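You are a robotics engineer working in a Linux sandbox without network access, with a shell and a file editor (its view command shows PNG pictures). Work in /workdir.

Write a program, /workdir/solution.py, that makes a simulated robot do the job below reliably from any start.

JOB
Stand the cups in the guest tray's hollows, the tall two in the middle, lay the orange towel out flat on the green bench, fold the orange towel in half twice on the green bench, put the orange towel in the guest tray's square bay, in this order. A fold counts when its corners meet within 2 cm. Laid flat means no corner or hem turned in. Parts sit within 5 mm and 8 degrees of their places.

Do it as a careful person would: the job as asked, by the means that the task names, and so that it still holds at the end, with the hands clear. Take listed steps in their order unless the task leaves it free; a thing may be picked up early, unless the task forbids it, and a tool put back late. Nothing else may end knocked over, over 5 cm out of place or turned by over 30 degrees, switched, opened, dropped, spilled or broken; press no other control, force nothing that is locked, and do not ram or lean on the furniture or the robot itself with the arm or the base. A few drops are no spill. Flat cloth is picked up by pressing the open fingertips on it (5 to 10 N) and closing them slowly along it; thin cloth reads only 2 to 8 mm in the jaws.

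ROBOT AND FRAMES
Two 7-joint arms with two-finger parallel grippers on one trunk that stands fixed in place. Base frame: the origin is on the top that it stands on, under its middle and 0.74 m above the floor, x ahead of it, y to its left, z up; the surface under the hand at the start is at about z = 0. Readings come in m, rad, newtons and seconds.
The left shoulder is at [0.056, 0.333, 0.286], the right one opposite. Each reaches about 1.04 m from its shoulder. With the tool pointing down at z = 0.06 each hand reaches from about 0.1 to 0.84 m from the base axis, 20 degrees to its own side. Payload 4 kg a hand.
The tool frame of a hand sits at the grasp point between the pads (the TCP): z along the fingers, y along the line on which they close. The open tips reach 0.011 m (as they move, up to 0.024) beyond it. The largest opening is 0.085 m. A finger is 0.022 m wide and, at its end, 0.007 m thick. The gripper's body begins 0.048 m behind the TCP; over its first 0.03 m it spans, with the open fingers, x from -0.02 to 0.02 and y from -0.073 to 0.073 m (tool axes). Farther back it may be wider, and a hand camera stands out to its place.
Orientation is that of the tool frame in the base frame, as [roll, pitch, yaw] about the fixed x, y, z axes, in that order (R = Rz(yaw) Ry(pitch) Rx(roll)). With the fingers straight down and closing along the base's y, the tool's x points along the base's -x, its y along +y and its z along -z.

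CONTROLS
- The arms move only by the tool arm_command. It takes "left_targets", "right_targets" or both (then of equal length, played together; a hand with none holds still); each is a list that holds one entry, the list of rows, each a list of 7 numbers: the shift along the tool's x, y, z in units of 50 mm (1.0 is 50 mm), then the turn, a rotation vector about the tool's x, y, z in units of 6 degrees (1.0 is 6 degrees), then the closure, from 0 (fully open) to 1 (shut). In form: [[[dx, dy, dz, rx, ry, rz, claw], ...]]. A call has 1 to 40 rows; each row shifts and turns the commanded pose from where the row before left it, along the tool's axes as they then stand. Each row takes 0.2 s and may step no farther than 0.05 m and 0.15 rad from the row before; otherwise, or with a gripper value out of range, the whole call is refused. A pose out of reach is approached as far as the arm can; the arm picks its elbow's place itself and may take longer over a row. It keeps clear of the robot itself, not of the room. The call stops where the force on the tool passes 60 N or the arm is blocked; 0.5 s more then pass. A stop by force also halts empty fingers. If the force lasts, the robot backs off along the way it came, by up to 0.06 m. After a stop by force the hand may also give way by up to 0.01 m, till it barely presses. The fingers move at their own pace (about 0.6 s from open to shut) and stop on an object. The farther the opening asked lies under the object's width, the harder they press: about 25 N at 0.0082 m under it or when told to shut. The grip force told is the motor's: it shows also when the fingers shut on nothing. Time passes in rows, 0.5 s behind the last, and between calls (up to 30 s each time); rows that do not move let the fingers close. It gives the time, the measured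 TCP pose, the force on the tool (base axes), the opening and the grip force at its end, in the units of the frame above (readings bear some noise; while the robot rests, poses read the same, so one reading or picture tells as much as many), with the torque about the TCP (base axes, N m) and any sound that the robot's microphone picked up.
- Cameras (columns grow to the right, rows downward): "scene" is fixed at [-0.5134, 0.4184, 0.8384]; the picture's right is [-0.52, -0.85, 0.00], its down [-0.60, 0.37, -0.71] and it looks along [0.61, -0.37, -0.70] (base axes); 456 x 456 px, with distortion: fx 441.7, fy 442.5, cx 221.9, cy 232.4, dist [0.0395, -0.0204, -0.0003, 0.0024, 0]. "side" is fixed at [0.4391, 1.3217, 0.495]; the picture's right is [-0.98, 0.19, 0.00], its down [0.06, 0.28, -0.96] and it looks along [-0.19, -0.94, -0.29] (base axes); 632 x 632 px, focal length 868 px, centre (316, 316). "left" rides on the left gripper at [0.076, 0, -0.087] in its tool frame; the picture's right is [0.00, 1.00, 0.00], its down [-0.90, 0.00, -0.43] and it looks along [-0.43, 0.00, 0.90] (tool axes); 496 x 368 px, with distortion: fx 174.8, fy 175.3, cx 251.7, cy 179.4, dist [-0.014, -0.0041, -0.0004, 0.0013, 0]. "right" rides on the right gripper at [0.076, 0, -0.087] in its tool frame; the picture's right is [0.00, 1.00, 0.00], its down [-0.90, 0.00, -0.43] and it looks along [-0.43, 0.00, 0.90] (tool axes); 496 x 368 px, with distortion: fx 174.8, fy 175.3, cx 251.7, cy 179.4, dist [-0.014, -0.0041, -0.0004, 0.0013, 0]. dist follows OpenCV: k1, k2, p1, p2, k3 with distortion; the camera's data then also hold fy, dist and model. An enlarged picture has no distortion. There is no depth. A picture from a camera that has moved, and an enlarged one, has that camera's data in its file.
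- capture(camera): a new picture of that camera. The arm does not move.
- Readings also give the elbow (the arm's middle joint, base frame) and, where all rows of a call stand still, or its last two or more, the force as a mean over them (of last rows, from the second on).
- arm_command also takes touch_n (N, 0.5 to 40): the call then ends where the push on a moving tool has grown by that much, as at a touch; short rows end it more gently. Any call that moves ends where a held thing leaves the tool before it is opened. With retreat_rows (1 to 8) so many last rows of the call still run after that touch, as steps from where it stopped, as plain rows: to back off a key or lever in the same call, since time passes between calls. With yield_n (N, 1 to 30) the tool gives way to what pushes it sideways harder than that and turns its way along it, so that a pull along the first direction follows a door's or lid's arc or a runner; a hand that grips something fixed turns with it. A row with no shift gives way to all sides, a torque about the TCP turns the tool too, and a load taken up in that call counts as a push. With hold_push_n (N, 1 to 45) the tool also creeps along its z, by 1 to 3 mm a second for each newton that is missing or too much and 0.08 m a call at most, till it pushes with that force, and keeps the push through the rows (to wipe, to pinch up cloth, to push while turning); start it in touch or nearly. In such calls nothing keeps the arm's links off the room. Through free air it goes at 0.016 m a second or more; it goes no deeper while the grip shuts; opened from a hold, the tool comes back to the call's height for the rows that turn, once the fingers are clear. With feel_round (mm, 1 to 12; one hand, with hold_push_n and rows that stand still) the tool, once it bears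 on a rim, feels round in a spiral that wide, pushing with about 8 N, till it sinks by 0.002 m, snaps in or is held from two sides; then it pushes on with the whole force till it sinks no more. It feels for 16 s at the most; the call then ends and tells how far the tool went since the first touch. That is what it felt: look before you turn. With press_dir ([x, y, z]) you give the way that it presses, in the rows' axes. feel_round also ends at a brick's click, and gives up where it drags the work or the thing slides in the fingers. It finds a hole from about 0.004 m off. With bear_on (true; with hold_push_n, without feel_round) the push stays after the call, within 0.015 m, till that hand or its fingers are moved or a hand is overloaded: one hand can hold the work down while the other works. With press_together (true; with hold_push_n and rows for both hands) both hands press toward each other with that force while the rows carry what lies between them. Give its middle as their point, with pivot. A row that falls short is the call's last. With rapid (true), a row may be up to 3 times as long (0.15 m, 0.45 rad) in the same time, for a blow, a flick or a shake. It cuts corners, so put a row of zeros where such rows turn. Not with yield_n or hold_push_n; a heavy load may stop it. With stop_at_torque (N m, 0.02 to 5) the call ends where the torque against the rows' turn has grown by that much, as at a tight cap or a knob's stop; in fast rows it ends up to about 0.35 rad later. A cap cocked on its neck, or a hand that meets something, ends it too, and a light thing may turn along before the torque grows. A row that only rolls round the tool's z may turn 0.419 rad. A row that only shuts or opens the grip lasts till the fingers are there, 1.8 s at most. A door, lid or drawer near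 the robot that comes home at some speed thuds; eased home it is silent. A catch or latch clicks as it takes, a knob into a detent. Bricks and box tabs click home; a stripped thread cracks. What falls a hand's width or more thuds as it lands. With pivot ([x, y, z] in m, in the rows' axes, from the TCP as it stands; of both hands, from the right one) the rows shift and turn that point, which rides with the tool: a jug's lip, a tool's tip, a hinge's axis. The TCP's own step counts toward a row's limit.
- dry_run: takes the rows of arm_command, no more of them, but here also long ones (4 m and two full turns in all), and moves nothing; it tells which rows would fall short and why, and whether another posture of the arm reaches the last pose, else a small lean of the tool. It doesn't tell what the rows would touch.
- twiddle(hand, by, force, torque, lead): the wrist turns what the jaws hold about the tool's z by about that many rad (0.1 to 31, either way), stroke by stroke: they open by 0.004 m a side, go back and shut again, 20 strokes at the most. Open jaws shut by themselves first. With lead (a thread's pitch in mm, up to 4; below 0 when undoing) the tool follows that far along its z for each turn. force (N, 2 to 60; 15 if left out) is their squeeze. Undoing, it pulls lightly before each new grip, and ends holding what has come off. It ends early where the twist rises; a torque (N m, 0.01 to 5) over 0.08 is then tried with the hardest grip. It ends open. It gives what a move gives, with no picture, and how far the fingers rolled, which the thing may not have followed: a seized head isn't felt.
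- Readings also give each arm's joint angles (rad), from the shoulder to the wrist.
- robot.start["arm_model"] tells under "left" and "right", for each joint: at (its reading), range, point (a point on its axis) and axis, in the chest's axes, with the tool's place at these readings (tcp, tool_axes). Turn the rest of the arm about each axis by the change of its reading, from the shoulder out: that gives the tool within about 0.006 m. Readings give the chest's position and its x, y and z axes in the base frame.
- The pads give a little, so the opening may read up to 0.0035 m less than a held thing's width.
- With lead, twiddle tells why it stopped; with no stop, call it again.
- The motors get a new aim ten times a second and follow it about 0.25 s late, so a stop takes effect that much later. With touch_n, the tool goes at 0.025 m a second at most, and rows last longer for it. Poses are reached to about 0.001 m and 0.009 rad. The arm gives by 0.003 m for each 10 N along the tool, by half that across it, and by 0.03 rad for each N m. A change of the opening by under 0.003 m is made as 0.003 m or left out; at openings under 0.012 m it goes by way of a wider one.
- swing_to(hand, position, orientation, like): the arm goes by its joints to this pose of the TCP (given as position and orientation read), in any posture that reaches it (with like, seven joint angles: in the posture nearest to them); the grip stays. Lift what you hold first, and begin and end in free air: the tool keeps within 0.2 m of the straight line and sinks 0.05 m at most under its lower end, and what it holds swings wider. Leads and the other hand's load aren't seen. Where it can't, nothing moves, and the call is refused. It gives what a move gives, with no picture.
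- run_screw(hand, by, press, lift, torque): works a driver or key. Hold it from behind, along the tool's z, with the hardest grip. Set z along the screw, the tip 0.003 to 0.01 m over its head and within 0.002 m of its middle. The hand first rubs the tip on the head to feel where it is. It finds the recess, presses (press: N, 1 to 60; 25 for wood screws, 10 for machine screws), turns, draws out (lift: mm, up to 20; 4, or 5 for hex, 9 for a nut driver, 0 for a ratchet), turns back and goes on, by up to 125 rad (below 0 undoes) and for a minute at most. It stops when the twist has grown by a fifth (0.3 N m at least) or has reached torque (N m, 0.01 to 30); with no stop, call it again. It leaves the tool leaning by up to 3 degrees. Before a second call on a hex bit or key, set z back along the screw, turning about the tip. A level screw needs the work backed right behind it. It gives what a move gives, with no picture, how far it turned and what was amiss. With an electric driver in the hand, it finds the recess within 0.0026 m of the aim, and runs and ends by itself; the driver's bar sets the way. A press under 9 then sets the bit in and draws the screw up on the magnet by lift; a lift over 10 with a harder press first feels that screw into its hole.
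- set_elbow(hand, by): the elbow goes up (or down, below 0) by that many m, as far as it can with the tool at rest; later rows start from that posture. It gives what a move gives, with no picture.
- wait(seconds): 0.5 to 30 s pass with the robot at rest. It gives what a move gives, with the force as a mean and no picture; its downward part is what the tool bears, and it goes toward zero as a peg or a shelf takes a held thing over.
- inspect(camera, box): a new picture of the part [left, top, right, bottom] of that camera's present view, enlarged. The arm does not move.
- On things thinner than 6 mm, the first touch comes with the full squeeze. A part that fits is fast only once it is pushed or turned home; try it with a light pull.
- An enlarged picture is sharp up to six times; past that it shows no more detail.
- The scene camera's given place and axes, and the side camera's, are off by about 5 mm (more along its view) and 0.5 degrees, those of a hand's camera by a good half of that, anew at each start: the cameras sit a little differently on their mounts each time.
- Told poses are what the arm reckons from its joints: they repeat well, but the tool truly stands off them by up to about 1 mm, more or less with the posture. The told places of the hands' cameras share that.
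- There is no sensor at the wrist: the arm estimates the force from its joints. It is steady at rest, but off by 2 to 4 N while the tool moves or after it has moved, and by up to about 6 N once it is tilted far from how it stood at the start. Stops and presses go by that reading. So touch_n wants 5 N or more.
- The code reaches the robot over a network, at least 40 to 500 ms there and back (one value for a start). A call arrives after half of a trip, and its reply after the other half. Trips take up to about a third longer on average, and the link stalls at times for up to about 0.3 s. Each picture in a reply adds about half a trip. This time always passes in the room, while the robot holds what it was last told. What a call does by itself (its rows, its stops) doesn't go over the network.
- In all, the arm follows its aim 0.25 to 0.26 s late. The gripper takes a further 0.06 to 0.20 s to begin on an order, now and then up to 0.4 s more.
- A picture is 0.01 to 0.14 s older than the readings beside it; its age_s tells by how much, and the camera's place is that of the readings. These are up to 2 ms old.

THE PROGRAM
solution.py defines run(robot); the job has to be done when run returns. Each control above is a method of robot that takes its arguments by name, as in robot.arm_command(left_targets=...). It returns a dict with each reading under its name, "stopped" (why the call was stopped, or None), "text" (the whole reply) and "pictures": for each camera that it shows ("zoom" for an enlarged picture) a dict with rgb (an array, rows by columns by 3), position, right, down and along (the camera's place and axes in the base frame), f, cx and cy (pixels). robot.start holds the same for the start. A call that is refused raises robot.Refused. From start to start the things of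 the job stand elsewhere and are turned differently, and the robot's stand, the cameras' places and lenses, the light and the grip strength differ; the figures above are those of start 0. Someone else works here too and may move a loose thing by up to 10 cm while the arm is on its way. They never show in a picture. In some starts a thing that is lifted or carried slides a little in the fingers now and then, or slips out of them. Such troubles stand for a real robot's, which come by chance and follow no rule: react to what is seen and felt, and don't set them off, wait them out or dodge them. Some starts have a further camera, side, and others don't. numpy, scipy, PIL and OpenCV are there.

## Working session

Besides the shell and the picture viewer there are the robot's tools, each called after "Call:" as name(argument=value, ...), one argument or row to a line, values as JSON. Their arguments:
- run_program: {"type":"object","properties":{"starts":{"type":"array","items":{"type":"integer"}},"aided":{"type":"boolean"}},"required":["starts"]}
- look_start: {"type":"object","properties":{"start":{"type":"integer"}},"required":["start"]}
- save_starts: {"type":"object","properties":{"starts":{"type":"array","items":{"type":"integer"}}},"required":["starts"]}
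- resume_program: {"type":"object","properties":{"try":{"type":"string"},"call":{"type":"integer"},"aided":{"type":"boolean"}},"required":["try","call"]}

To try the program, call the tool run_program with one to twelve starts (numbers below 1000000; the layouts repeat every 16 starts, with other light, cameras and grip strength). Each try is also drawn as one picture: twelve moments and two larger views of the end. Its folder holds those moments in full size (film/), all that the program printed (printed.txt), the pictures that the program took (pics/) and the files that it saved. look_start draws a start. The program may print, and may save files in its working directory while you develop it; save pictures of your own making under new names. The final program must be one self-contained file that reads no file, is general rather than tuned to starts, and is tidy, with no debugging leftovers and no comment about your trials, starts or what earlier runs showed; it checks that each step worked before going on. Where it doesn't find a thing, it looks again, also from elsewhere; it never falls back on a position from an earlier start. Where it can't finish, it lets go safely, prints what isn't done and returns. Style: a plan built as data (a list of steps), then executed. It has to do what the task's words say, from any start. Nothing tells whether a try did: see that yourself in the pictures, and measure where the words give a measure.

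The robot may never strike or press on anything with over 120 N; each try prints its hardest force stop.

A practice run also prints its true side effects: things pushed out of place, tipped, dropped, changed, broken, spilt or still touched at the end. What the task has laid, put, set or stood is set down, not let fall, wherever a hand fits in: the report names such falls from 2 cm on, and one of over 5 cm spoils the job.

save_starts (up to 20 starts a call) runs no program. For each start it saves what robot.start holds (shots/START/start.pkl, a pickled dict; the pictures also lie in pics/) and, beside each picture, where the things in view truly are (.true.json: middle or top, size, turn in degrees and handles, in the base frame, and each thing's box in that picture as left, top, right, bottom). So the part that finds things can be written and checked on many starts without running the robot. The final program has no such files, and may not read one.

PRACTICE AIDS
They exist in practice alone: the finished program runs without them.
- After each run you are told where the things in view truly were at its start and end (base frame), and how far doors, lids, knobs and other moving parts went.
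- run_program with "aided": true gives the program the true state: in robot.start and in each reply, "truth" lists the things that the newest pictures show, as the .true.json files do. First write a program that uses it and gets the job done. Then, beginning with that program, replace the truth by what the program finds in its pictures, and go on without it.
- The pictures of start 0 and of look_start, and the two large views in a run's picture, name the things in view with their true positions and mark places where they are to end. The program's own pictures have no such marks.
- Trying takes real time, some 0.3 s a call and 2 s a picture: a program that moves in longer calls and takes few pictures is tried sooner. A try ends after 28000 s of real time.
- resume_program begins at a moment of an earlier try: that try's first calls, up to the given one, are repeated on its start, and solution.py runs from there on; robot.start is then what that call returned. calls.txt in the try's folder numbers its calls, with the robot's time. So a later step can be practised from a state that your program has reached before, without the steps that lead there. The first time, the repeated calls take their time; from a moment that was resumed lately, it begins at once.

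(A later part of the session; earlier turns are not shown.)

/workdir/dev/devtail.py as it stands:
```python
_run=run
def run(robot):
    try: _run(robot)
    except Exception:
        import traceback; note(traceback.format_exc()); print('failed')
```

```bash
cd /workdir; wc -l src/*.py; cat src/10_core.py src/30_outline.py
```

```text
  486 src/10_core.py
  169 src/20_tray.py
   82 src/22_cups.py
  118 src/24_cupmove.py
  126 src/26_cupdo.py
  151 src/30_outline.py
   59 src/40_cloth.py
  195 src/45_spread.py
  110 src/48_corners.py
  204 src/50_fold.py
  118 src/60_plan.py
 1818 total
"""Sets out a guest tray: cups into its hollows, the towel laid flat, folded twice and put in its bay."""
from dataclasses import dataclass, replace
from functools import cached_property, lru_cache
from itertools import permutations, product
from typing import Callable

import cv2
import numpy as np
from scipy import ndimage
from scipy.optimize import least_squares
from scipy.spatial.transform import Rotation

HANDS = ("left", "right")
SIDE = {"left": 1.0, "right": -1.0}
OTHER = {"left": "right", "right": "left"}
AHEAD, LEFT = np.eye(2)

# The robot (m, rad).
MAX_OPENING = 0.085
UPPER_ARM, FOREARM, WRIST_TO_TCP = 0.42, 0.314, 0.31
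WRIST_RANGE = (0.272, 0.715)         # distance from shoulder to wrist at which an arm moves freely
TURN_RANGE = (0.15, 6.1)             # heading from the arm's own bearing, toward its own side
LEAST_BEND = 0.15                    # of the wrist; straighter, it may flip over
ELBOW_SWING = 0.45                   # twist of the forearm from which on the elbow counts as swung out
ABOVE = 0.11                         # height of the fingertips that clears all that stands on the bench
LEAST_GAP = 0.008                    # between the two arms
FAR_LIMIT = 0.64                     # beyond this x the hands keep as little of themselves as they can
LEANS = np.radians([0, 3, -3, 6, -6, 9, -9, 12, -12, 15, -15, 18, -18])
FINGERS_DOWN = np.diag([-1.0, 1.0, -1.0])
FINGER = np.array([(0.006, 0.003, back, 0.005) for back in (0.005, 0.015, 0.025, 0.035)]  # from the tip: x, out, back, radius
                  + [(0.005, 0.013, 0.044, 0.01), (0.005, 0.025, 0.052, 0.01), (0.013, 0.01, 0.057, 0.008)])
CAMERA_PLACE = np.array([0.076, 0.0, -0.087])
CAMERA_AXES = np.array([[0.0, 1.0, 0.0], [-0.9026, 0.0, -0.4305], [-0.4305, 0.0, 0.9026]]).T


class Trouble(Exception):
    """A move or a step that did not work out."""


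def unit(v):
    return np.asarray(v, float) / np.linalg.norm(v)


def dist(a, b):
    return float(np.linalg.norm(np.asarray(a) - np.asarray(b)))


def bearing(v):
    return float(np.arctan2(v[1], v[0]))


def toward(angle):
    return np.array([np.cos(angle), np.sin(angle)])


def leftward(v):
    return np.array([-v[1], v[0]])


def wrap(angle, period=2 * np.pi):
    return (angle + period / 2) % period - period / 2


def at_height(xy, z):
    xy = np.asarray(xy, float)
    return np.concatenate([xy, np.full(xy.shape[:-1] + (1,), z)], axis=-1)


def tip_reach(opening):
    """How far the fingertips stand beyond the TCP at this opening."""
    return 0.0238 - 0.0128 * (opening / MAX_OPENING) ** 3


def elbow_offset(wrist):
    """Where the raised elbow is, for a wrist at this offset from the shoulder."""
    reach = np.linalg.norm(wrist)
    along = (UPPER_ARM ** 2 - FOREARM ** 2 + reach ** 2) / (2 * reach)
    return along * wrist / reach + np.sqrt(max(UPPER_ARM ** 2 - along ** 2, 0)) * unit([0, 0, 1] - wrist * wrist[2] / reach ** 2)


# ---------------------------------------------------------------- moving

@dataclass(frozen=True, eq=False)
class Pose:
    """A hand with its fingers down, by the place of its fingertips. The camera looks at them toward `heading` and
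    the jaws close across it; `lean` carries the wrist toward the heading and `roll` to the right of it."""
    xy: np.ndarray
    z: float
    heading: float = 0.0
    opening: float = MAX_OPENING
    lean: float = 0.0
    roll: float = 0.0

    @cached_property
    def axes(self):
        heading, lean, roll = (cv2.Rodrigues(turn)[0] for turn in np.diag(np.float64([self.roll, self.lean, self.heading]))[::-1])
        return heading @ lean @ roll @ FINGERS_DOWN

    @cached_property
    def position(self):
        """Where the TCP is."""
        return at_height(self.xy, self.z) - tip_reach(self.opening) * self.axes[:, 2]

    def but(self, **changes):
        return replace(self, **changes)

    def shifted(self, by=(0.0, 0.0), up=0.0):
        return replace(self, xy=self.xy + np.asarray(by), z=self.z + up)

    def drawn_back(self, z):
        """This pose, drawn back along the fingers till their tips are at height z."""
        return self.shifted(self.axes[:2, 2] * (z - self.z) / self.axes[2, 2], z - self.z)

    def turned(self, halves):
        """The same grip, with the hand turned by so many half turns."""
        sign = -1 if halves % 2 else 1
        return replace(self, heading=self.heading + halves * np.pi, lean=sign * self.lean, roll=sign * self.roll)

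    @cached_property
    def balls(self):
        """Balls (x, y, z, radius) that fill the hand behind its fingers, the camera and the wrist."""
        knuckle = 0.026 + 0.28 * self.opening
        balls = np.array([[0, knuckle, -0.065, 0.025], [0, -knuckle, -0.065, 0.025], [*CAMERA_PLACE, 0.03],
                          [0.05, 0.02, -0.145, 0.03], [0.05, -0.02, -0.145, 0.03], [-0.038, 0, -0.115, 0.022],
                          [0, 0, -0.11, 0.045],
                          [0, 0, -0.17, 0.048], [0, 0, -0.24, 0.052], [0, 0, -WRIST_TO_TCP, 0.06]])
        balls[:, :3] = self.position + balls[:, :3] @ self.axes.T
        return balls

    @cached_property
    def finger_balls(self):
        """Balls that fill the fingers."""
        balls = np.vstack([(FINGER + [0, self.opening / 2, 0, 0]) * [i, j, -1, 1] for i, j in product((1, -1), repeat=2)])
        balls[:, :3] = at_height(self.xy, self.z) + balls[:, :3] @ self.axes.T
        return balls

    def blend(self, other, f):
        return Pose(**{name: (1 - f) * getattr(self, name) + f * getattr(other, name) for name in self.__dataclass_fields__})


class Rig:
    """The robot's arms, and the left hand's camera."""

    def __init__(self, robot):
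        self.robot = robot
        self.state = dict(robot.start)
        chest = np.array(self.state["chest position"])
        self.shoulder = {h: np.array([0.06, 0.33 * SIDE[h], 0.0]) + chest for h in HANDS}
        self.lens = robot.start["pictures"].get("left")
        self.mount = np.zeros(6)
        self.aim, self.pose = {}, {}
        for h in HANDS:
            self._take_reading(h, min(self.width(h), MAX_OPENING))

    def measured(self, hand):
        return (np.array(self.state[hand + "_position"], float),
                Rotation.from_euler("xyz", self.state[hand + "_orientation"]).as_matrix())

    def width(self, hand):
        return self.state[hand + "_width"]

    def force(self, hand):
        return np.array(self.state[hand + "_force"], float)

    def read_pose(self, hand):
        return self._pose_at(hand, self.pose[hand].opening)

    def _pose_at(self, hand, opening):
        position, axes = self.measured(hand)
        heading, lean, roll = Rotation.from_matrix(axes @ FINGERS_DOWN).as_euler("ZYX")
        tips = position + tip_reach(opening) * axes[:, 2]
        wound = bearing(position - self.shoulder[hand]) + SIDE[hand] * (np.pi - self.state[hand + "_joint angles"][6])
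        return Pose(tips[:2], tips[2], wound + wrap(heading - wound), opening, lean, roll)

    def _take_reading(self, hand, opening):
        self.aim[hand], self.pose[hand] = self.measured(hand), self._pose_at(hand, opening)

    def wrist_offset(self, hand, pose):
        return pose.position - WRIST_TO_TCP * pose.axes[:, 2] - self.shoulder[hand]

    def wrist_turn(self, hand, pose):
        return SIDE[hand] * (pose.heading - bearing(self.wrist_offset(hand, pose)))

    def wrist_bend(self, hand, pose):
        """How far the fingers point inward from the line of the forearm."""
        out = self.wrist_offset(hand, pose)
        forearm, level = out - elbow_offset(out), unit([out[0], out[1], 0])
        return np.arctan2(forearm @ level, -forearm[2]) - np.arctan2(pose.axes[:, 2] @ level, -pose.axes[2, 2])

    def reaches(self, hand, pose):
        return (WRIST_RANGE[0] - 1e-6 <= np.linalg.norm(self.wrist_offset(hand, pose)) <= WRIST_RANGE[1] + 1e-6
                and TURN_RANGE[0] <= self.wrist_turn(hand, pose) <= TURN_RANGE[1] and self.wrist_bend(hand, pose) > LEAST_BEND)

    def leaned(self, hand, pose):
        """This pose with the least lean at which the arm reaches it, or None."""
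        tries = (pose.but(lean=pose.lean + lean) for lean in LEANS)
        return next((p for p in tries if self.reaches(hand, p)), None)

    def eased(self, hand, poses):
        return [self.leaned(hand, p) or p for p in poses]

    @lru_cache(maxsize=2000)
    def arm_balls(self, hand, pose):
        """Balls that fill the hand and the forearm."""
        out = self.wrist_offset(hand, pose)
        forearm = self.shoulder[hand] + np.linspace(out, elbow_offset(out), 7)[1:]
        return np.vstack([pose.balls, at_height(forearm, 0.052)])

    def gap(self, left, right):
        """The room between the two arms in these poses."""
        a, b = self.arm_balls("left", left), self.arm_balls("right", right)
        return (np.linalg.norm(a[:, None, :3] - b[:, :3], axis=-1) - a[:, 3:] - b[:, 3]).min()

    def keep_apart(self, ways):
        """Whether the arms stay clear of each other as they come to their ways and go along them together."""
        left, right = (ways[h][0].but(z=ABOVE) for h in HANDS)
        coming = self.way_over("right", self.parked("right", right.heading), right)
        return all(self.gap(*pair) > LEAST_GAP for pair in (*zip(ways["left"], ways["right"]), *product([left], coming)))

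    def fits(self, hand, way):
        """Each way to turn these poses by half turns and lean them so that the arm reaches them all, with its cost."""
        for halves in range(-3, 4):
            poses = [p.turned(halves) for p in way]
            if all(-0.5 < self.wrist_turn(hand, p) < 7 for p in poses):
                poses = [self.leaned(hand, p) for p in poses]
                if all(poses):
                    far_side = max((p.balls[:, 0] + p.balls[:, 3]).max() for p in poses) - FAR_LIMIT
                    yield (max(abs(p.lean) for p in poses) + 20 * max(far_side, 0)
                           + 0.02 * abs(poses[0].heading - self.pose[hand].heading)), poses

    def fit(self, hand, way):
        """The easiest of these, or None."""
        return min(self.fits(hand, way), key=lambda fit: fit[0], default=(None, None))[1]

    def easiest_pair(self, choices, join=lambda ways: ways):
        """Of each hand's (cost, poses), the cheapest two that keep the arms apart, or None.
        `join` adapts the two ways to each other."""
        pairs = []
        for (cost, left), (other_cost, right) in product(choices["left"], choices["right"]):
            gap = self.gap(left[0], right[0])
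            if gap > LEAST_GAP:
                pairs.append((cost + other_cost + max(0.025 - gap, 0), {"left": left, "right": right}))
        joined = (join(ways) for _, ways in sorted(pairs, key=lambda pair: pair[0])[:200])
        return next((ways for ways in joined if self.keep_apart(ways)), None)

    def fit_all(self, ways):
        """These ways of one or both hands, fitted to the arms."""
        if len(ways) == 2:
            fitted = self.easiest_pair({h: list(self.fits(h, way)) for h, way in ways.items()})
        else:
            fitted = {h: self.fit(h, way) for h, way in ways.items()}
        if not (fitted and all(fitted.values())):
            raise Trouble("the hands do not get there")
        return fitted

    def _poses(self, ways, step):
        poses = {h: [self.pose[h]] for h in ways}
        for goals in zip(*ways.values()):
            legs = [(poses[h][-1], goal) for h, goal in zip(ways, goals)]
            count = max(max(dist(a.position, b.position) / step,
                            dist((a.heading, a.lean, a.roll), (b.heading, b.lean, b.roll)) / 0.125) for a, b in legs)
            count = max(1, int(np.ceil(count - 1e-6)))
            for h, (a, b) in zip(ways, legs):
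                poses[h] += [a.blend(b, (i + 1) / count) for i in range(count)]
        return {h: p[1:] for h, p in poses.items()}

    def _rows(self, hand, poses):
        position, axes = self.aim[hand]
        rows = []
        for pose in poses:
            shift = axes.T @ (pose.position - position) / 0.05
            turn = Rotation.from_matrix(axes.T @ pose.axes).as_rotvec() / np.radians(6)
            claw = np.clip(1 - pose.opening / MAX_OPENING, 0, 1)
            rows.append([float(v) for v in (*shift, *turn, claw)])
            position, axes = pose.position, pose.axes
        return [rows]

    def call(self, control, **arguments):
        try:
            reply = getattr(self.robot, control)(**arguments)
        except self.robot.Refused as refusal:
            raise Trouble(f"{control} was refused ({refusal})")
        self.state.update(reply)
        note_reply(self, control, reply)  # DEV
        return reply

    def move(self, ways, step=0.04, pressing=False, **options):
        """Take each hand through its list of poses, together. Returns True where a touch or a lost
        load ended the move early; raises Trouble where an arm was blocked or fell short."""
        poses = self._poses(ways, step)
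        for first in range(0, len(next(iter(poses.values()))), 40):
            part = {h: p[first:first + 40] for h, p in poses.items()}
            reply = self.call("arm_command", **{h + "_targets": self._rows(h, p) for h, p in part.items()}, **options)
            astray = max(dist(self.measured(h)[0], p[-1].position) for h, p in part.items()) > 0.012
            for h, p in part.items():
                if reply["stopped"] or astray:
                    self._take_reading(h, p[-1].opening)
                else:
                    self._arrive(h, p[-1], 0.0 if pressing else 0.5)
            if reply["stopped"] and "blocked" not in reply["stopped"]:
                return True
            if reply["stopped"] or astray:
                raise Trouble("an arm did not get to its pose")
        return False

    def _arrive(self, hand, goal, share):
        """Keep track of the pose that the robot aims at, which the next rows start from."""
        position, axes = self.measured(hand)
        lag = Rotation.from_matrix(goal.axes.T @ axes).as_rotvec()
        self.aim[hand] = (goal.position + share * (position - goal.position),
                          goal.axes @ Rotation.from_rotvec(share * lag).as_matrix())
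        self.pose[hand] = goal

    def go(self, hand, *poses, **options):
        return self.move({hand: list(poses)}, **options)

    def within_reach(self, hand, pose):
        """This pose, shifted toward the shoulder or away from it as far as the arm needs."""
        out = self.wrist_offset(hand, pose)
        limits = np.sqrt(np.maximum(np.square(WRIST_RANGE) - out[2] ** 2, 0))
        return pose.shifted(unit(out[:2]) * np.clip(np.hypot(*out[:2]), *limits) - out[:2])

    def upright(self, hand, pose):
< truncated lines 337-344 >
....blend(end, f)
        wrist = out * toward((1 - f) * bearing(a) + f * bearing(b))
        return self.within_reach(hand, pose.shifted(wrist - self.wrist_offset(hand, pose)[:2]))

    def way_over(self, hand, start, goal):
        """The way from one pose to another, upright and over everything on the bench."""
        ends = [p.but(z=max(p.z, ABOVE)) for p in (start, goal)]
        way = [self.round_shoulder(hand, *ends, f) for f in np.linspace(0, 1, 6)]
        if abs(goal.heading - start.heading) > 1:
            way[1:-1] = [self.within_reach(hand, self.upright(hand, p)) for p in way[1:-1]]
        return way + [goal]

    def travel(self, goals):
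        self.move({h: self.way_over(h, self.pose[h], goal) for h, goal in goals.items()}, step=0.042)
        for h in goals:
            self.raise_elbow(h)

    def raise_elbow(self, hand):
        """Bring the elbow back over the arm if it has swung out."""
        if abs(self.state[hand + "_joint angles"][4]) > ELBOW_SWING:
            self.call("set_elbow", hand=hand, by=0.3)
            self._take_reading(hand, self.pose[hand].opening)

    def parked(self, hand, heading):
        return Pose(np.array([0.38, 0.48 * SIDE[hand]]), 0.22, SIDE[hand] * np.clip(SIDE[hand] * heading, 0.7, 6.3))

    def park(self, hand):
        goal = self.parked(hand, self.pose[hand].heading)
        if dist(self.pose[hand].position, goal.position) > 0.01:
            self.travel({hand: goal})

    def approach(self, goals):
        """Travel so that the hands do their turning while they are well apart."""
        self.park("right")
        if "right" not in goals:
            return self.travel(goals)
        left = goals.get("left", self.parked("left", self.pose["left"].heading))
        self.travel({"left": left, "right": self.parked("right", goals["right"].heading)})
        self.travel({"right": goals["right"]})

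    def unwind(self, hand):
        """Bring the arm to the posture that all moves reckon with: shoulder forward, elbow up."""
        angles = self.state[hand + "_joint angles"]
        if angles[1] < -0.3 or angles[5] < 0 or max(abs(angles[2]), abs(angles[4])) > 2.2:
            angle = np.clip(bearing(self.wrist_offset(hand, self.pose[hand])), -0.6, 0.6)
            ready = Pose(self.shoulder[hand][:2] + 0.38 * toward(angle), 0.3, angle + SIDE[hand] * 1.0)
            self.call("swing_to", hand=hand, position=ready.position.tolist(), like=[-angle, 0.4, 0, 1.5, 0, 1.3, np.pi - 1.0],
                      orientation=Rotation.from_matrix(ready.axes).as_euler("xyz").tolist())
            self._take_reading(hand, self.pose[hand].opening)

    def look_from(self, xy, z, turn=None):
        """Hold the left hand open over this place, or as near as it gets. `turn` is its heading from the arm's bearing."""
        if turn is None:
            turn = np.clip(self.wrist_turn("left", self.pose["left"]), 0.3, 5.9)
        self.park("right")
        self.unwind("left")
        self.travel({"left": self.within_reach("left", Pose(np.asarray(xy), z, bearing(xy - self.shoulder["left"][:2]) + turn))})

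    def picture(self):
        return Picture(self.call("capture", camera="left")["pictures"]["left"], self.mount)

    def close_up(self, points):
        """An enlarged picture that holds these points."""
        self.lens = self.lens or self.picture().data
        position, axes = self.measured("left")
        seen = (points - position - axes @ CAMERA_PLACE) @ axes @ CAMERA_AXES
        pixels = [self.lens["cx"], self.lens["cy"]] + self.lens["f"] * seen[:, :2] / np.maximum(seen[:, 2:], 0.02)
        size = np.array(self.lens["rgb"].shape[1::-1])
        low = np.clip(pixels.min(0), 0, size - 40)
        high = np.clip(pixels.max(0), low + 40, size)
        return Picture(self.call("inspect", camera="left", box=[int(v) for v in (*low, *high)])["pictures"]["zoom"], self.mount)


# ---------------------------------------------------------------- pictures

class Picture:
    """A picture with its camera. `mount` corrects the camera's told place (m) and axes (rad)."""

    def __init__(self, data, mount=None):
        self.data = data
        self.rgb = np.asarray(data["rgb"], np.float32)
        self.axes = np.stack([data["right"], data["down"], data["along"]], axis=1).astype(float)
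        self.position = np.array(data["position"], float)
        if mount is not None:
            self.position = self.position + self.axes @ mount[:3]
            self.axes = self.axes @ Rotation.from_rotvec(mount[3:]).as_matrix()
        self.focal = np.array([data["f"], data.get("fy", data["f"])])
        self.centre = np.array([data["cx"], data["cy"]])

    def project(self, points):
        seen = (points - self.position) @ self.axes
        depth = np.maximum(seen[..., 2], 1e-3)
        x, y = np.clip(seen[..., 0] / depth, -2, 2), np.clip(seen[..., 1] / depth, -2, 2)
        if self.data.get("dist") is not None:
            k1, k2, p1, p2, k3 = self.data["dist"]
            r2 = x * x + y * y
            k = 1 + r2 * (k1 + r2 * (k2 + r2 * k3))
            x, y = (x * k + 2 * p1 * x * y + p2 * (r2 + 2 * x * x), y * k + p1 * (r2 + 2 * y * y) + 2 * p2 * x * y)
        return self.centre + self.focal * np.stack([x, y], axis=-1)

    def on_plane(self, pixels, z):
        """Where pixels of an enlarged picture lie at height z."""
        rays = at_height((pixels - self.centre) / self.focal, 1.0) @ self.axes.T
        return (self.position + rays * ((z - self.position[2]) / rays[..., 2])[..., None])[..., :2]

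    def sample(self, points):
        """The colours at a grid of points, and which of these are in the picture."""
        pixels = self.project(points).astype(np.float32)
        inside = np.all((pixels >= 1) & (pixels <= np.array(self.rgb.shape[1::-1]) - 2), axis=-1)
        colours = cv2.remap(self.rgb, pixels[..., 0], pixels[..., 1], cv2.INTER_LINEAR, borderMode=cv2.BORDER_REPLICATE)
        return colours, inside


def redness(rgb):
    return np.log((rgb[..., 0] + 3) / (rgb[..., 1] + 3))


def yellowness(rgb):
    return np.log((rgb[..., 1] + 3) / (rgb[..., 2] + 3))


class TopView:
    """A picture laid out on the plane at height z: rows run along x, columns along y."""

    def __init__(self, picture, centre, half, z, cell=0.001):
        self.picture, self.cell = picture, cell
        self.origin = np.asarray(centre, float) - half
        counts = np.round(2 * np.broadcast_to(half, 2) / cell).astype(int) + 1
        self.grid = self.origin + cell * np.stack(np.indices(counts), axis=-1)
        self.rgb, self.seen = picture.sample(at_height(self.grid, z))
        smooth = cv2.GaussianBlur(self.rgb, (0, 0), 0.8)
        red, yellow = redness(smooth), yellowness(smooth)
        green = self.seen & (red < 0.08) & (red > -0.25) & (yellow - red > 0.13)
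        self.bench = np.median(smooth[green], axis=0) if green.sum() > 200 else np.array([130.0, 140.0, 118.0])
        self.red = red - redness(self.bench)
        self.yellow = yellow - yellowness(self.bench)

    def place(self, cells):
        return self.origin + self.cell * np.asarray(cells, float)

    def value(self, field, xy):
        cells = (np.asarray(xy) - self.origin) / self.cell
        return ndimage.map_coordinates(np.asarray(field, np.float32), np.moveaxis(cells, -1, 0), order=1)


def square(centre, half, z):
    return at_height(centre + half * np.array([[1, 1], [1, -1], [-1, -1], [-1, 1]]), z)


def disc(radius):
    return cv2.getStructuringElement(cv2.MORPH_ELLIPSE, (2 * radius + 1, 2 * radius + 1))


def opened(mask, radius):
    return cv2.morphologyEx(mask.astype(np.uint8), cv2.MORPH_OPEN, disc(radius)) > 0


# ---------------------------------------------------------------- seeing the towel

TOWEL_SIDE = 0.275


class Outline:
    """The towel's outline on a top view, counter-clockwise in steps of 2 mm."""

    def __init__(self, view, mask):
        self.view, self.mask = view, mask
        self.area = mask.sum() * view.cell ** 2
        self.centre = view.grid[mask].mean(axis=0)
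        self.whole = not (ndimage.binary_dilation(mask, iterations=3) & ~ndimage.binary_erosion(view.seen)).any()
        contours, _ = cv2.findContours(mask.astype(np.uint8), cv2.RETR_EXTERNAL, cv2.CHAIN_APPROX_NONE)
        line = view.place(max(contours, key=len)[:, 0, ::-1])
        if cv2.contourArea(line.astype(np.float32), True) < 0:
            line = line[::-1]
        line = ndimage.gaussian_filter1d(line, 1.0, axis=0, mode="wrap")
        line = np.vstack([line, line[:1]])
        run = np.concatenate([[0], np.cumsum(np.linalg.norm(np.diff(line, axis=0), axis=1))])
        self.line = np.stack([np.interp(np.arange(0, run[-1], 0.002), run, line[:, k]) for k in (0, 1)], axis=1)

    def angles(self, steps):
        """The inner angle at each point of the outline, between the points so many steps before and after."""
        ahead, behind = np.roll(self.line, -steps, 0) - self.line, np.roll(self.line, steps, 0) - self.line
        return (np.arctan2(behind[:, 1], behind[:, 0]) - np.arctan2(ahead[:, 1], ahead[:, 0])) % (2 * np.pi)

    def tips(self):
        """Indices of the points where the outline comes to a tip."""
        angle = (self.angles(7) + self.angles(14)) / 2
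        sharpest = ndimage.minimum_filter1d(angle, 21, mode="wrap")
        return np.flatnonzero((angle == sharpest) & (angle < np.radians(140)))

    def inward(self, index):
        near = self.line[np.arange(index - 16, index + 17) % len(self.line)]
        return unit(near.mean(axis=0) - self.line[index])

    def stretch(self, first, last):
        return self.line[np.arange(first, first + (last - first) % len(self.line) + 1) % len(self.line)]

    @cached_property
    def quad(self):
        return fit_quad(self.line)

    @cached_property
    def corners(self):
        """The points of the outline that are nearest to the quad's corners."""
        return self.line[np.linalg.norm(self.line[:, None] - self.quad, axis=-1).argmin(axis=0)]

    @property
    def sides(self):
        return np.linalg.norm(np.roll(self.corners, -1, 0) - self.corners, axis=1)

    @property
    def lacks(self):
        """For each corner of the quad, how far short of it the cloth ends."""
        return np.linalg.norm(self.corners - self.quad, axis=1)

    @property
    def bluntness(self):
        """The same, with more added where the cloth does not come to a square tip, as where a corner is turned in."""
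        near = np.linalg.norm(self.line - self.corners[:, None], axis=-1) < 0.012
        return self.lacks + 0.03 * (np.where(near, self.angles(8), np.pi).min(axis=1) - np.radians(100))

    def cover(self, points):
        """The share of each row of points that lies on cloth."""
        return self.view.value(self.mask, points).mean(axis=-1)


def find_towel(view, tray):
    """The outline of the largest orange patch on the bench or the tray, or None. The wood is near that colour, so over
    the tray only a full orange counts."""
    strong = opened((view.red > 0.45) & (view.yellow > 0.1) & view.seen, max(1, round(0.004 / view.cell)))
    weak = (view.red > 0.24) & (view.yellow > -0.05) & view.seen
    wood = tray.covers(view.grid, 0.012)
    weak &= ~wood | (ndimage.binary_dilation(strong, disc(max(1, round(0.003 / view.cell)))) & (view.red > 0.42))
    ground = wood | (np.abs(view.red - view.yellow) < 0.12) & (np.abs(view.red) < 0.12)
    labels, count = ndimage.label(opened(weak, 1))
    seeds = np.bincount(labels[strong], minlength=count + 1)[1:] * view.cell ** 2
    for label in 1 + np.argsort(-seeds)[:np.sum(seeds > 0.003)]:
        mask = ndimage.binary_fill_holes(labels == label)
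        round_it = (cv2.dilate(np.uint8(mask), disc(round(0.015 / view.cell))) > 0) & ~mask & view.seen
        if ground[round_it].mean() > 0.4:
            return Outline(view, mask)
    return None


TOWEL_VANTAGES = ((0.42, -0.12), (0.4, 0.15), (0.35, -0.35), (0.25, -0.05), (0.45, 0.4))


def towel_from(job, spot, half, z):
    """The towel's outline in an enlarged picture round this spot, or None."""
    job.rig.look_from(np.array([min(spot[0] + 0.02, 0.5), max(spot[1], -0.15)]), 0.33, 0.7)
    picture = job.rig.close_up(square(spot, half, 0.0))
    towel = find_towel(TopView(picture, spot, half + 0.03, z), job.tray)
    if towel and towel.area < 0.035 and not job.folds:
        return find_towel(TopView(picture, spot, half + 0.03, 0.012), job.tray)
    return towel


def look_at_towel(job):
    """Take the towel's whole outline: where it was left, or else wherever it is found."""
    z = 0.002 + 0.002 * job.folds
    for spot, half in [job.towel_left] * bool(job.towel_left) + [(np.array(spot), 0.32) for spot in TOWEL_VANTAGES]:
        towel = towel_from(job, spot, half, z)
        for _ in range(2):
            if towel and (half > 0.25 or not towel.whole):
                half = 0.2
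                towel = towel_from(job, towel.centre, half, z)
        if towel and towel.whole:
            job.towel, job.towel_left = towel, (towel.centre, 0.2)
            seen_towel(job)  # DEV
            return
    raise Trouble("the towel is nowhere to be seen")


def rank_edges(outline):
    """Pairs of tips, likeliest first, that may be the two ends of one hem."""
    tips, angle = outline.tips(), outline.angles(14)
    ranked = []
    for first, last in permutations(tips, 2):
        a, b = outline.line[first], outline.line[last]
        between, span = outline.stretch(first, last), dist(a, b)
        if span < 0.15 or 0.002 * len(between) > 1.6 * span:
            continue
        inward = (between - a) @ leftward(unit(b - a))
        crooked = 0.5 * np.abs(inward).mean() + 2.5 * np.maximum(inward, 0).mean()
        blunt = sum(max(0.0, angle[i] - np.radians(95)) for i in (first, last))
        misfit = max(0.4 * (TOWEL_SIDE - span), 2 * (span - TOWEL_SIDE - 0.008), 0)
        ranked.append((crooked + 0.03 * blunt + misfit, first, last))
    return sorted(ranked)


def fit_quad(line):
    """The four corners, counter-clockwise, where straight lines along an outline's four sides meet."""
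    corners = cv2.boxPoints(cv2.minAreaRect((1000 * line).astype(np.float32))).astype(float) / 1000
    if cv2.contourArea(corners.astype(np.float32), True) < 0:
        corners = corners[::-1]
    for band in (0.03, 0.012, 0.006):
        sides = []
        for a, b in zip(corners, np.roll(corners, -1, 0)):
            along = (line - a) @ unit(b - a) / dist(a, b)
            near = line[(along > 0.12) & (along < 0.88) & (np.abs((line - a) @ leftward(unit(b - a))) < band)]
            if len(near) < 10:
                near = np.array([a, b])
            dx, dy, x, y = cv2.fitLine((1000 * near).astype(np.float32), cv2.DIST_L1, 0, 0.01, 0.001).ravel()
            sides.append([-dy, dx, (dx * y - dy * x) / 1000])
        sides = np.array(sides, float)
        corners = np.array([np.linalg.lstsq(sides[[k - 1, k], :2], sides[[k - 1, k], 2], rcond=None)[0] for k in range(4)])
    return corners
```

```bash
cd /workdir; cat src/40_cloth.py src/45_spread.py
```

```text
# ---------------------------------------------------------------- handling cloth

LAYER = 0.0012                       # thickness of one layer of the towel
STACKS = (LAYER, 0.002, 0.0034)      # of the towel under the fingertips, by the number of its folds
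PRESS = 0.003                        # how far under the touch the fingertips aim, for about 6 N
CLOSING = 0.007                      # how far the jaws close in one row of a pinch


def together(ways, index):
    return {h: way[index] for h, way in ways.items()}


def stack_height(job):
    return job.tray.floor(job.towel.centre) + STACKS[job.folds]


def press_on(rig, poses, height, depth=PRESS):
    """Bring the fingertips down on cloth that they touch at about this height; gives the poses that press on it."""
    rig.approach({h: p.but(z=ABOVE) for h, p in poses.items()})
    rig.move({h: [p.but(z=height + above) for above in (0.018, 0.006, -0.0027)] for h, p in poses.items()}, pressing=True)
    return {h: p.but(z=rig.read_pose(h).z - depth) for h, p in poses.items()}


def pinch(rig, grips, stays=None, height=LAYER, lift=0.025):
    """Press the open fingertips on the cloth and close them along it; gives the hands that then hold it.
    `stays` points to each hand's finger that stays in place; without it, both move."""
    rows = round(max(p.opening for p in grips.values()) / CLOSING)
    ways = {}
    for h, start in press_on(rig, grips, height).items():
        shut = (start.shifted(stays[h] * start.opening / 2) if stays else start).but(opening=0.0)
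        ways[h] = [start.blend(shut, f) for f in np.linspace(0, 1, rows + 1)] + [shut.shifted(up=up) for up in (PRESS, 0.005, 0.01, lift)]
    rig.move(ways)
    note('HELD', [rig.width(h) for h in grips]); show(rig, 'pinched')  # DEV
    return [h for h in grips if holds(rig, h)]


def holds(rig, hand):
    return rig.width(hand) > 0.4 * LAYER


def smooth_out(rig, openings, stays=None, height=LAYER):
    """Let go with the fingertips pressed on the cloth, which draws the pinched ridge flat."""
    rows = max(4, round(max(openings.values()) / 0.009))
    ways = {}
    for h, opening in openings.items():
        shut = rig.pose[h].but(z=height - 0.0012, roll=0.0)
        apart = (shut.shifted(-stays[h] * opening / 2) if stays else shut).but(opening=opening)
        ways[h] = rig.eased(h, [shut.blend(apart, f) for f in np.linspace(0, 1, rows + 1)]
                            + [apart.shifted(up=up) for up in (0.002, 0.02, 0.08)])
    rig.move(ways)
    show(rig, 'released')  # DEV


def inner_fingers(grips):
    """For each hand, the way to its finger that is nearer to the other hand."""
    middle = np.mean([p.xy for p in grips.values()], axis=0)
    across = {h: leftward(toward(p.heading)) for h, p in grips.items()}
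    return {h: across[h] * np.sign(across[h] @ (middle - p.xy)) for h, p in grips.items()}

# ---------------------------------------------------------------- laying the towel flat

PINCH = 0.035                        # opening of the jaws for a pinch of one layer
HANG = 0.305                         # height from which the towel hangs free by an edge
HANG_BY_CORNER = 0.41
LAYING = ((0.0, 0.275), (0.02, 0.254), (0.085, 0.236), (0.135, 0.19), (0.28, 0.043), (0.29, 0.03))  # run, height
LANDING = ((0.0, 0.0, 0.02), (-0.004, 0.012, 0.002), (0.04, 0.0, 0.002))  # onward, inward, height


def spots_near(outline, index, heading):
    """Grips near a tip of the outline that have cloth under and between both fingers, with their costs."""
    pad = np.array(list(product((-0.009, -0.003, 0.003, 0.009), (PINCH / 2 + 0.002, PINCH / 2 + 0.008))))
    between = np.array(list(product((-0.009, 0, 0.009), np.linspace(-PINCH / 2, PINCH / 2, 7))))
    offsets = 0.003 * np.array(list(product(range(-18, 19), repeat=2)))
    places = outline.line[index] + offsets[np.argsort(np.linalg.norm(offsets, axis=1))]
    spots = []
    for turn in np.radians(range(-75, 76, 15)):
        axes = np.array([toward(heading + turn), leftward(toward(heading + turn))])
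        covered = [outline.cover(places[:, None] + part @ axes) for part in (between, pad, -pad)]
        good = places[(covered[0] > 0.95) & (covered[1] > 0.7) & (covered[2] > 0.7)]
        spots += [(dist(place, outline.line[index]) + 0.006 * abs(turn), Pose(place, 0.0, heading + turn, PINCH))
                  for place in good[:41:40]]
    return sorted(spots, key=lambda spot: spot[0])


@dataclass
class Edge:
    """An edge of the towel to lift it by: the outline's points at its ends, by hand."""
    outline: Outline
    ends: dict
    inward: np.ndarray
    clean: bool

    @property
    def middle(self):
        return self.outline.line[list(self.ends.values())].mean(axis=0)

    @property
    def along(self):
        return unit(self.outline.line[self.ends["left"]] - self.outline.line[self.ends["right"]])

    @property
    def heading(self):
        return bearing(self.along) - np.pi / 2

    @property
    def onward(self):
        """Whether the edge gets laid away from the robot (1) or toward it (-1), so that the same face stays up."""
        return -np.sign(self.inward @ toward(self.heading))

    def spots(self, hand):
        if not self.clean:
            return spots_near(self.outline, self.ends[hand], self.heading)
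        end, along = self.outline.line[self.ends[hand]], -SIDE[hand] * self.along
        return [(deeper, Pose(end + (0.025 + deeper) * along + (0.012 + deeper / 2) * self.inward, 0.0, self.heading, PINCH))
                for deeper in (0.0, 0.009, 0.018)]

    def way(self, hand, grip, centre):
        """The poses of one hand: pinch, turn the edge square to the robot, hang, lay down."""
        half = dist(*self.outline.line[list(self.ends.values())]) / 2 - 0.04
        start = centre - [0.2 if self.onward > 0 else -0.165, 0]
        across = leftward(toward(grip.heading))
        shut = grip.shifted(-SIDE[hand] * np.sign(across @ self.along) * across * self.clean * PINCH / 2).but(opening=0.0)
        turning = [Pose((1 - f) * self.middle + f * start + SIDE[hand] * half * leftward(toward((1 - f) * self.heading)),
                        0.11 + f * (HANG - 0.11), grip.heading - f * self.heading, 0.0, (1 - f) * grip.lean)
                   for f in np.linspace(0, 1, 4)]
        return [grip, shut] + turning + [turning[-1].shifted([self.onward * run, 0]).but(z=z) for run, z in LAYING]


@dataclass
class Laid:
    """What the hands know of the edge that they laid down last."""
    middle: np.ndarray
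    onward: float
    trusted: bool                    # it was a single hem, and laying it once more is worth a try

    def is_same(self, edge):
        return dist(edge.middle, self.middle) < 0.06


def likely_edges(outline, laid):
    """The outline's edges, those first that most likely are one hem from corner to corner."""
    edges = []
    for cost, first, last in rank_edges(outline):
        a, b = outline.line[first], outline.line[last]
        ends = dict(zip(("right", "left"), sorted((first, last), key=lambda i: bearing(outline.line[i] + [0.1, 0]))))
        edge = Edge(outline, ends, leftward(unit(b - a)), cost < 0.012 and dist(a, b) > 0.25)
        if laid and laid.is_same(edge):
            cost += -0.01 if laid.trusted else 0.04
        edges.append((cost + 0.003 * edge.clean * abs(edge.heading), edge))
    return [edge for _, edge in sorted(edges, key=lambda pair: pair[0])]


def held_apart(ways, span):
    """These ways, with the hands so far apart from the lift on."""
    middles = [(p.xy + q.xy) / 2 for p, q in zip(*ways.values())]
    return {h: way[:2] + [p.but(xy=m + span / 2 * unit(p.xy - m)) for p, m in zip(way[2:], middles[2:])] for h, way in ways.items()}


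def plan_spread(rig, edge, centre, allowed):
    """The cheapest pair of ways for this edge that keeps the arms apart, or None."""
    choices = {h: [] for h in HANDS}
    for h in HANDS:
        spots = [spot for spot in edge.spots(h) if allowed(spot[1])][:10]
        for (cost, grip), lean in product(spots, (0, 0.12, -0.12, 0.24, -0.24)):
            choices[h] += [(cost + 0.04 * effort, way) for effort, way in rig.fits(h, edge.way(h, grip.but(lean=lean), centre))]
    slack = 0.006 if edge.clean else -0.008
    return rig.easiest_pair(choices, lambda ways: held_apart(ways, dist(ways["left"][1].xy, ways["right"][1].xy) + slack))


def spread(job, edge, ways):
    """Lift the towel by both ends of an edge, draw that edge taut and lay the towel down, dragging it out."""
    rig, grips = job.rig, together(ways, 0)
    holding = pinch(rig, grips, inner_fingers(grips) if edge.clean else None)
    if len(holding) < 2:
        job.missed += [grips[h].xy for h in HANDS if h not in holding]
        return smooth_out(rig, {h: 0.04 for h in HANDS}, inner_fingers(grips))
    hem = edge.clean and max(rig.width(h) for h in HANDS) < 2.3 * LAYER
    job.towel_left = job.work, 0.2
    again = job.laid is not None and job.laid.is_same(edge)
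    job.missed, job.laid = [], Laid((ways["left"][-1].xy + ways["right"][-1].xy) / 2, edge.onward, hem and not again)
    rig.move({h: way[2:6] for h, way in ways.items()}, step=0.035)
    show(rig, 'hang')  # DEV
    taut = (rig.force("right") - rig.force("left"))[1] / 2 > 2.5
    if not (edge.clean or taut) and all(rig.width(h) > LAYER for h in HANDS):
        rig.move({h: way[5:6] for h, way in held_apart(ways, 0.29).items()}, step=0.003, touch_n=6)
        ways = held_apart(ways, dist(rig.pose["left"].xy, rig.pose["right"].xy) - 0.002)
        note('SPAN', dist(rig.pose["left"].xy, rig.pose["right"].xy))  # DEV
    holding = [h for h in HANDS if holds(rig, h)]
    if len(holding) == 2:
        rig.move({h: rig.eased(h, way[6:]) for h, way in ways.items()}, step=0.025)
        rig.move({h: rig.eased(h, [way[-1].shifted([edge.onward * onward, -SIDE[h] * inward]).but(z=z) for onward, inward, z in LANDING])
                  for h, way in ways.items()}, step=0.008)
        smooth_out(rig, {h: PINCH for h in HANDS}, inner_fingers(rig.pose))
    elif holding:
        job.laid, hand = None, holding[0]
        rig.park(OTHER[hand])
        rig.go(hand, *rig.eased(hand, held_apart(ways, 0.12)[hand][6:]), step=0.025)
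        smooth_out(rig, {hand: PINCH})


def hang_out(job, tips):
    """Lift the towel by its top layer at one of these tips, so that it falls open, and lay it down at length."""
    rig, towel = job.rig, job.towel
    for index, hand in product(tips, ("right", "left")):
        outward = -towel.inward(index)
        spots = [spot for _, spot in spots_near(towel, index, bearing(outward) + np.pi / 2) if job.allows(spot)]
        if not spots:
            continue
        grip = spots[0].but(opening=PINCH - 0.004)
        shut = grip.but(opening=0.0)
        hanging = shut.but(xy=job.work - 0.2 * AHEAD, z=HANG_BY_CORNER, heading=grip.heading - wrap(bearing(outward)))
        laying = ((0.02, 0.36), (0.08, 0.32), (0.35, 0.016), (0.37, 0.006))
        way = rig.fit(hand, [grip, shut.but(z=0.2), shut.blend(hanging, 0.5).but(xy=job.work, z=0.36), hanging]
                      + [hanging.shifted(run * AHEAD).but(z=z) for run, z in laying])
        if way:
            break
    else:
        raise Trouble("no hand gets to a corner of the towel")
    height = job.tray.floor(grip.xy) + STACKS[job.folds]
    if not pinch(rig, {hand: way[0]}, height=height):
        job.missed.append(grip.xy)
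        return smooth_out(rig, {hand: PINCH}, height=height)
    job.missed, job.laid, job.towel_left = [], None, (job.work, 0.22)
    job.folds, job.most_seen = 0, 0.0
    rig.go(hand, *way[1:], step=0.03)
    smooth_out(rig, {hand: PINCH})


def lies_flat(job):
    """Whether the towel shows its full square. The more it has been handled, the more waviness is let pass."""
    towel, slack = job.towel, min(max(job.passes - 4, 0) / 5, 1.0)
    return (not job.folds and towel.area > 0.072 - 0.0015 * slack and towel.bluntness.max() < 0.02 + 0.003 * slack
            and towel.sides.min() > 0.256 - 0.004 * slack)


def flatten(job):
    """One go at the towel: spread it by an edge or, where it is folded or that gets no further, hang it out by a corner."""
    towel = job.towel
    if job.folds or job.tray.covers(towel.line, 0.0).mean() > 0.25:
        job.passes = 0
        corner = open_corners(job)[0][0] if job.folds else job.work - LEFT
        note('HANGOUT')  # DEV
        return hang_out(job, sorted(towel.tips(), key=lambda index: dist(towel.line[index], corner)))
    job.passes += 1
    job.idle = 0 if towel.area > min(job.most_seen + 0.003, 0.07) else job.idle + 1
    job.most_seen = max(job.most_seen, towel.area)
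    for edge in likely_edges(towel, job.laid) if job.idle < 3 or job.missed else []:
        ways = plan_spread(job.rig, edge, job.work, job.allows)
        if ways:
            seen_plan(job, edge, ways)  # DEV
            return spread(job, edge, ways)
    note('HANGOUT')  # DEV
    hang_out(job, sorted(towel.tips(), key=towel.angles(14).item))
```

```bash
cd /workdir; cat dev/tipf.py dev/edf.py dev/edfit.py; cat dev/mk3.sh
```

```text
import pickle,sys,numpy as np,cv2
sys.path.insert(0,'/workdir'); import solution as S
from scipy import ndimage
class V(S.TopView):
    def __init__(s,r):
        s.cell=0.001; s.origin=r['origin']; s.rgb=np.float32(r['rgb']); s.grid=s.origin+0.001*np.stack(np.indices(r['mask'].shape),-1); s.seen=np.ones(r['mask'].shape,bool); s.bench=r['bench']
        sm=cv2.GaussianBlur(s.rgb,(0,0),0.8); s.red=S.redness(sm)-S.redness(s.bench); s.yellow=S.yellowness(sm)-S.yellowness(s.bench)
def outlines():
    for r in pickle.load(open('/workdir/tmp/ds.pkl','rb')):
        if r['open']<0.97:
            o=S.Outline(V(r),r['mask']); yield r,o
def feats(o,i):
    v=o.view; n=len(o.line); A=[np.degrees(o.angles(k)[np.arange(i-2,i+3)%n].min()) for k in (3,5,7,10,14)]
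    idx=np.arange(i-8,i+9)%n; T=np.roll(o.line,-2,0)[idx]-np.roll(o.line,2,0)[idx]; N=np.stack([-T[:,1],T[:,0]],1); N/=np.linalg.norm(N,axis=1)[:,None]
    light=np.log(v.rgb.sum(-1)+10); ref=np.median(v.red[o.mask]); lref=np.median(light[o.mask])
    g=lambda f,d:v.value(f,o.line[idx]+d*N)
    sh=(g(light,-0.004)-g(light,-0.025)); sh2=(g(light,-0.010)-g(light,-0.025))
    return A+[np.mean(ref-g(v.red,0.004)),np.mean(ref-g(v.red,0.007)),np.mean(g(light,0.004)-lref),np.mean(sh),np.mean(sh2)]
if __name__=='__main__':
    X=[];Y=[];M=[]
    for r,o in outlines():
        for i in o.tips():
            d=np.linalg.norm(r['C'][:,:2]-o.line[i],axis=1).min(); X.append(feats(o,i)); Y.append(d); M.append((r['n'],r['open'],r['lay']))
    pickle.dump((np.array(X),np.array(Y),np.array(M)),open('/workdir/tmp/tf.pkl','wb'))
    X,Y,M=map(np.array,(X,Y,M))
    for name,sel in (('first',M[:,0]==0),('later heap',(M[:,0]>0)&(M[:,1]<0.65)),('open',M[:,1]>=0.65)):
        p,q=sel&(Y<0.012),sel&(Y>0.02); print(name,p.sum(),q.sum())
        for k,nm in enumerate('a3 a5 a7 a10 a14 sheen4 sheen7 light sh4 sh10'.split()):
            print('  ',nm,np.round(np.percentile(X[p,k],[10,50,90]),2),np.round(np.percentile(X[q,k],[10,50,90]),2),'auc',round(np.mean(X[p,k][:,None]<X[q,k]),2))
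import pickle,sys,numpy as np
sys.path.insert(0,'/workdir'); sys.path.insert(0,'/workdir/dev'); import solution as S; from tipf import *
from itertools import permutations
D=[]
for r,o in outlines():
    tips=o.tips(); F={i:feats(o,i) for i in tips}; near={i:np.linalg.norm(r['C'][:,:2]-o.line[i],axis=1) for i in tips}; rows=[]
    for c,a,b in S.rank_edges(o):
        A,B=o.line[a],o.line[b]; bt=o.stretch(a,b); inw=(bt-A)@S.leftward(S.unit(B-A)); span=S.dist(A,B)
        ia,ib=near[a].argmin(),near[b].argmin(); ok=(ia-ib)%2==1 and max(near[a].min(),near[b].min())<0.016
        rows.append(dict(c=c,ok=ok,fa=F[a],fb=F[b],out=np.maximum(-inw,0).mean(),inn=np.maximum(inw,0).mean(),span=span,ratio=0.002*len(bt)/span,ids=(ia,ib),d=(near[a].min(),near[b].min())))
    if rows: D.append(dict(f=r['f'],n=r['n'],open=r['open'],lay=r['lay'],rows=rows))
pickle.dump(D,open('/workdir/tmp/ef.pkl','wb'))
import pickle,numpy as np
from scipy.optimize import minimize
D=pickle.load(open('/workdir/tmp/ef.pkl','rb'))
groups={'first':[d for d in D if d['n']==0],'heap':[d for d in D if d['n']>0 and d['open']<0.65],'open':[d for d in D if d['n']>0 and d['open']>=0.65]}
def ev(cost,name=''):
    print(name,*[f"{g}: {sum(min(d['rows'],key=cost)['ok'] for d in G)}/{sum(any(r['ok'] for r in d['rows']) for d in G)}/{len(G)}" for g,G in groups.items()])
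ev(lambda r:r['c'],'now')
def X(r):
    fa,fb=r['fa'],r['fb']; h=lambda k,t:sum(max(np.radians(f[k]-t),0) for f in(fa,fb))
    return np.array([r['out'],r['inn'],max(0.275-r['span'],0),max(r['span']-0.283,0),h(4,95),h(0,120),h(1,108),-fa[8]-fb[8],fa[5]+fb[5]])
names='out inn short long a14 a3 a5 sh4 sheen'.split()
for use in ([0,1,2,3,4,5,6,7,8],[0,1,2,3,6],[0,1,2,3,5],[0,1,2,3,6,7],[0,1,2,3,4,6]):
    T=[(np.array([X(r)[use] for r in d['rows']]),np.array([r['ok'] for r in d['rows']])) for d in D if any(r['ok'] for r in d['rows'])]
    sd=np.vstack([t[0] for t in T]).std(0)+1e-6
    def nll(w):
        s=0
        for x,y in T: z=-(x/sd)@w; z=np.exp(z-z.max()); s-=np.log(z[y].sum()/z.sum()+1e-9)
        return s+0.3*w@w
    w=minimize(nll,np.ones(len(use))).x/sd; print(dict(zip([names[u] for u in use],np.round(w,1))))
    ev(lambda r:X(r)[use]@w)
for k in (0.03,0.06,0.1,0.2):
    ev(lambda r:r['c']+k*X(r)[6],f'now+{k}a5'); ev(lambda r:r['c']+k*X(r)[5],f'now+{k}a3')
#!/bin/bash
cd /workdir; dev/mk.sh src/[2-6]*.py "$@" dev/devtail.py; python3 -m pyflakes solution.py 2>/dev/null
```

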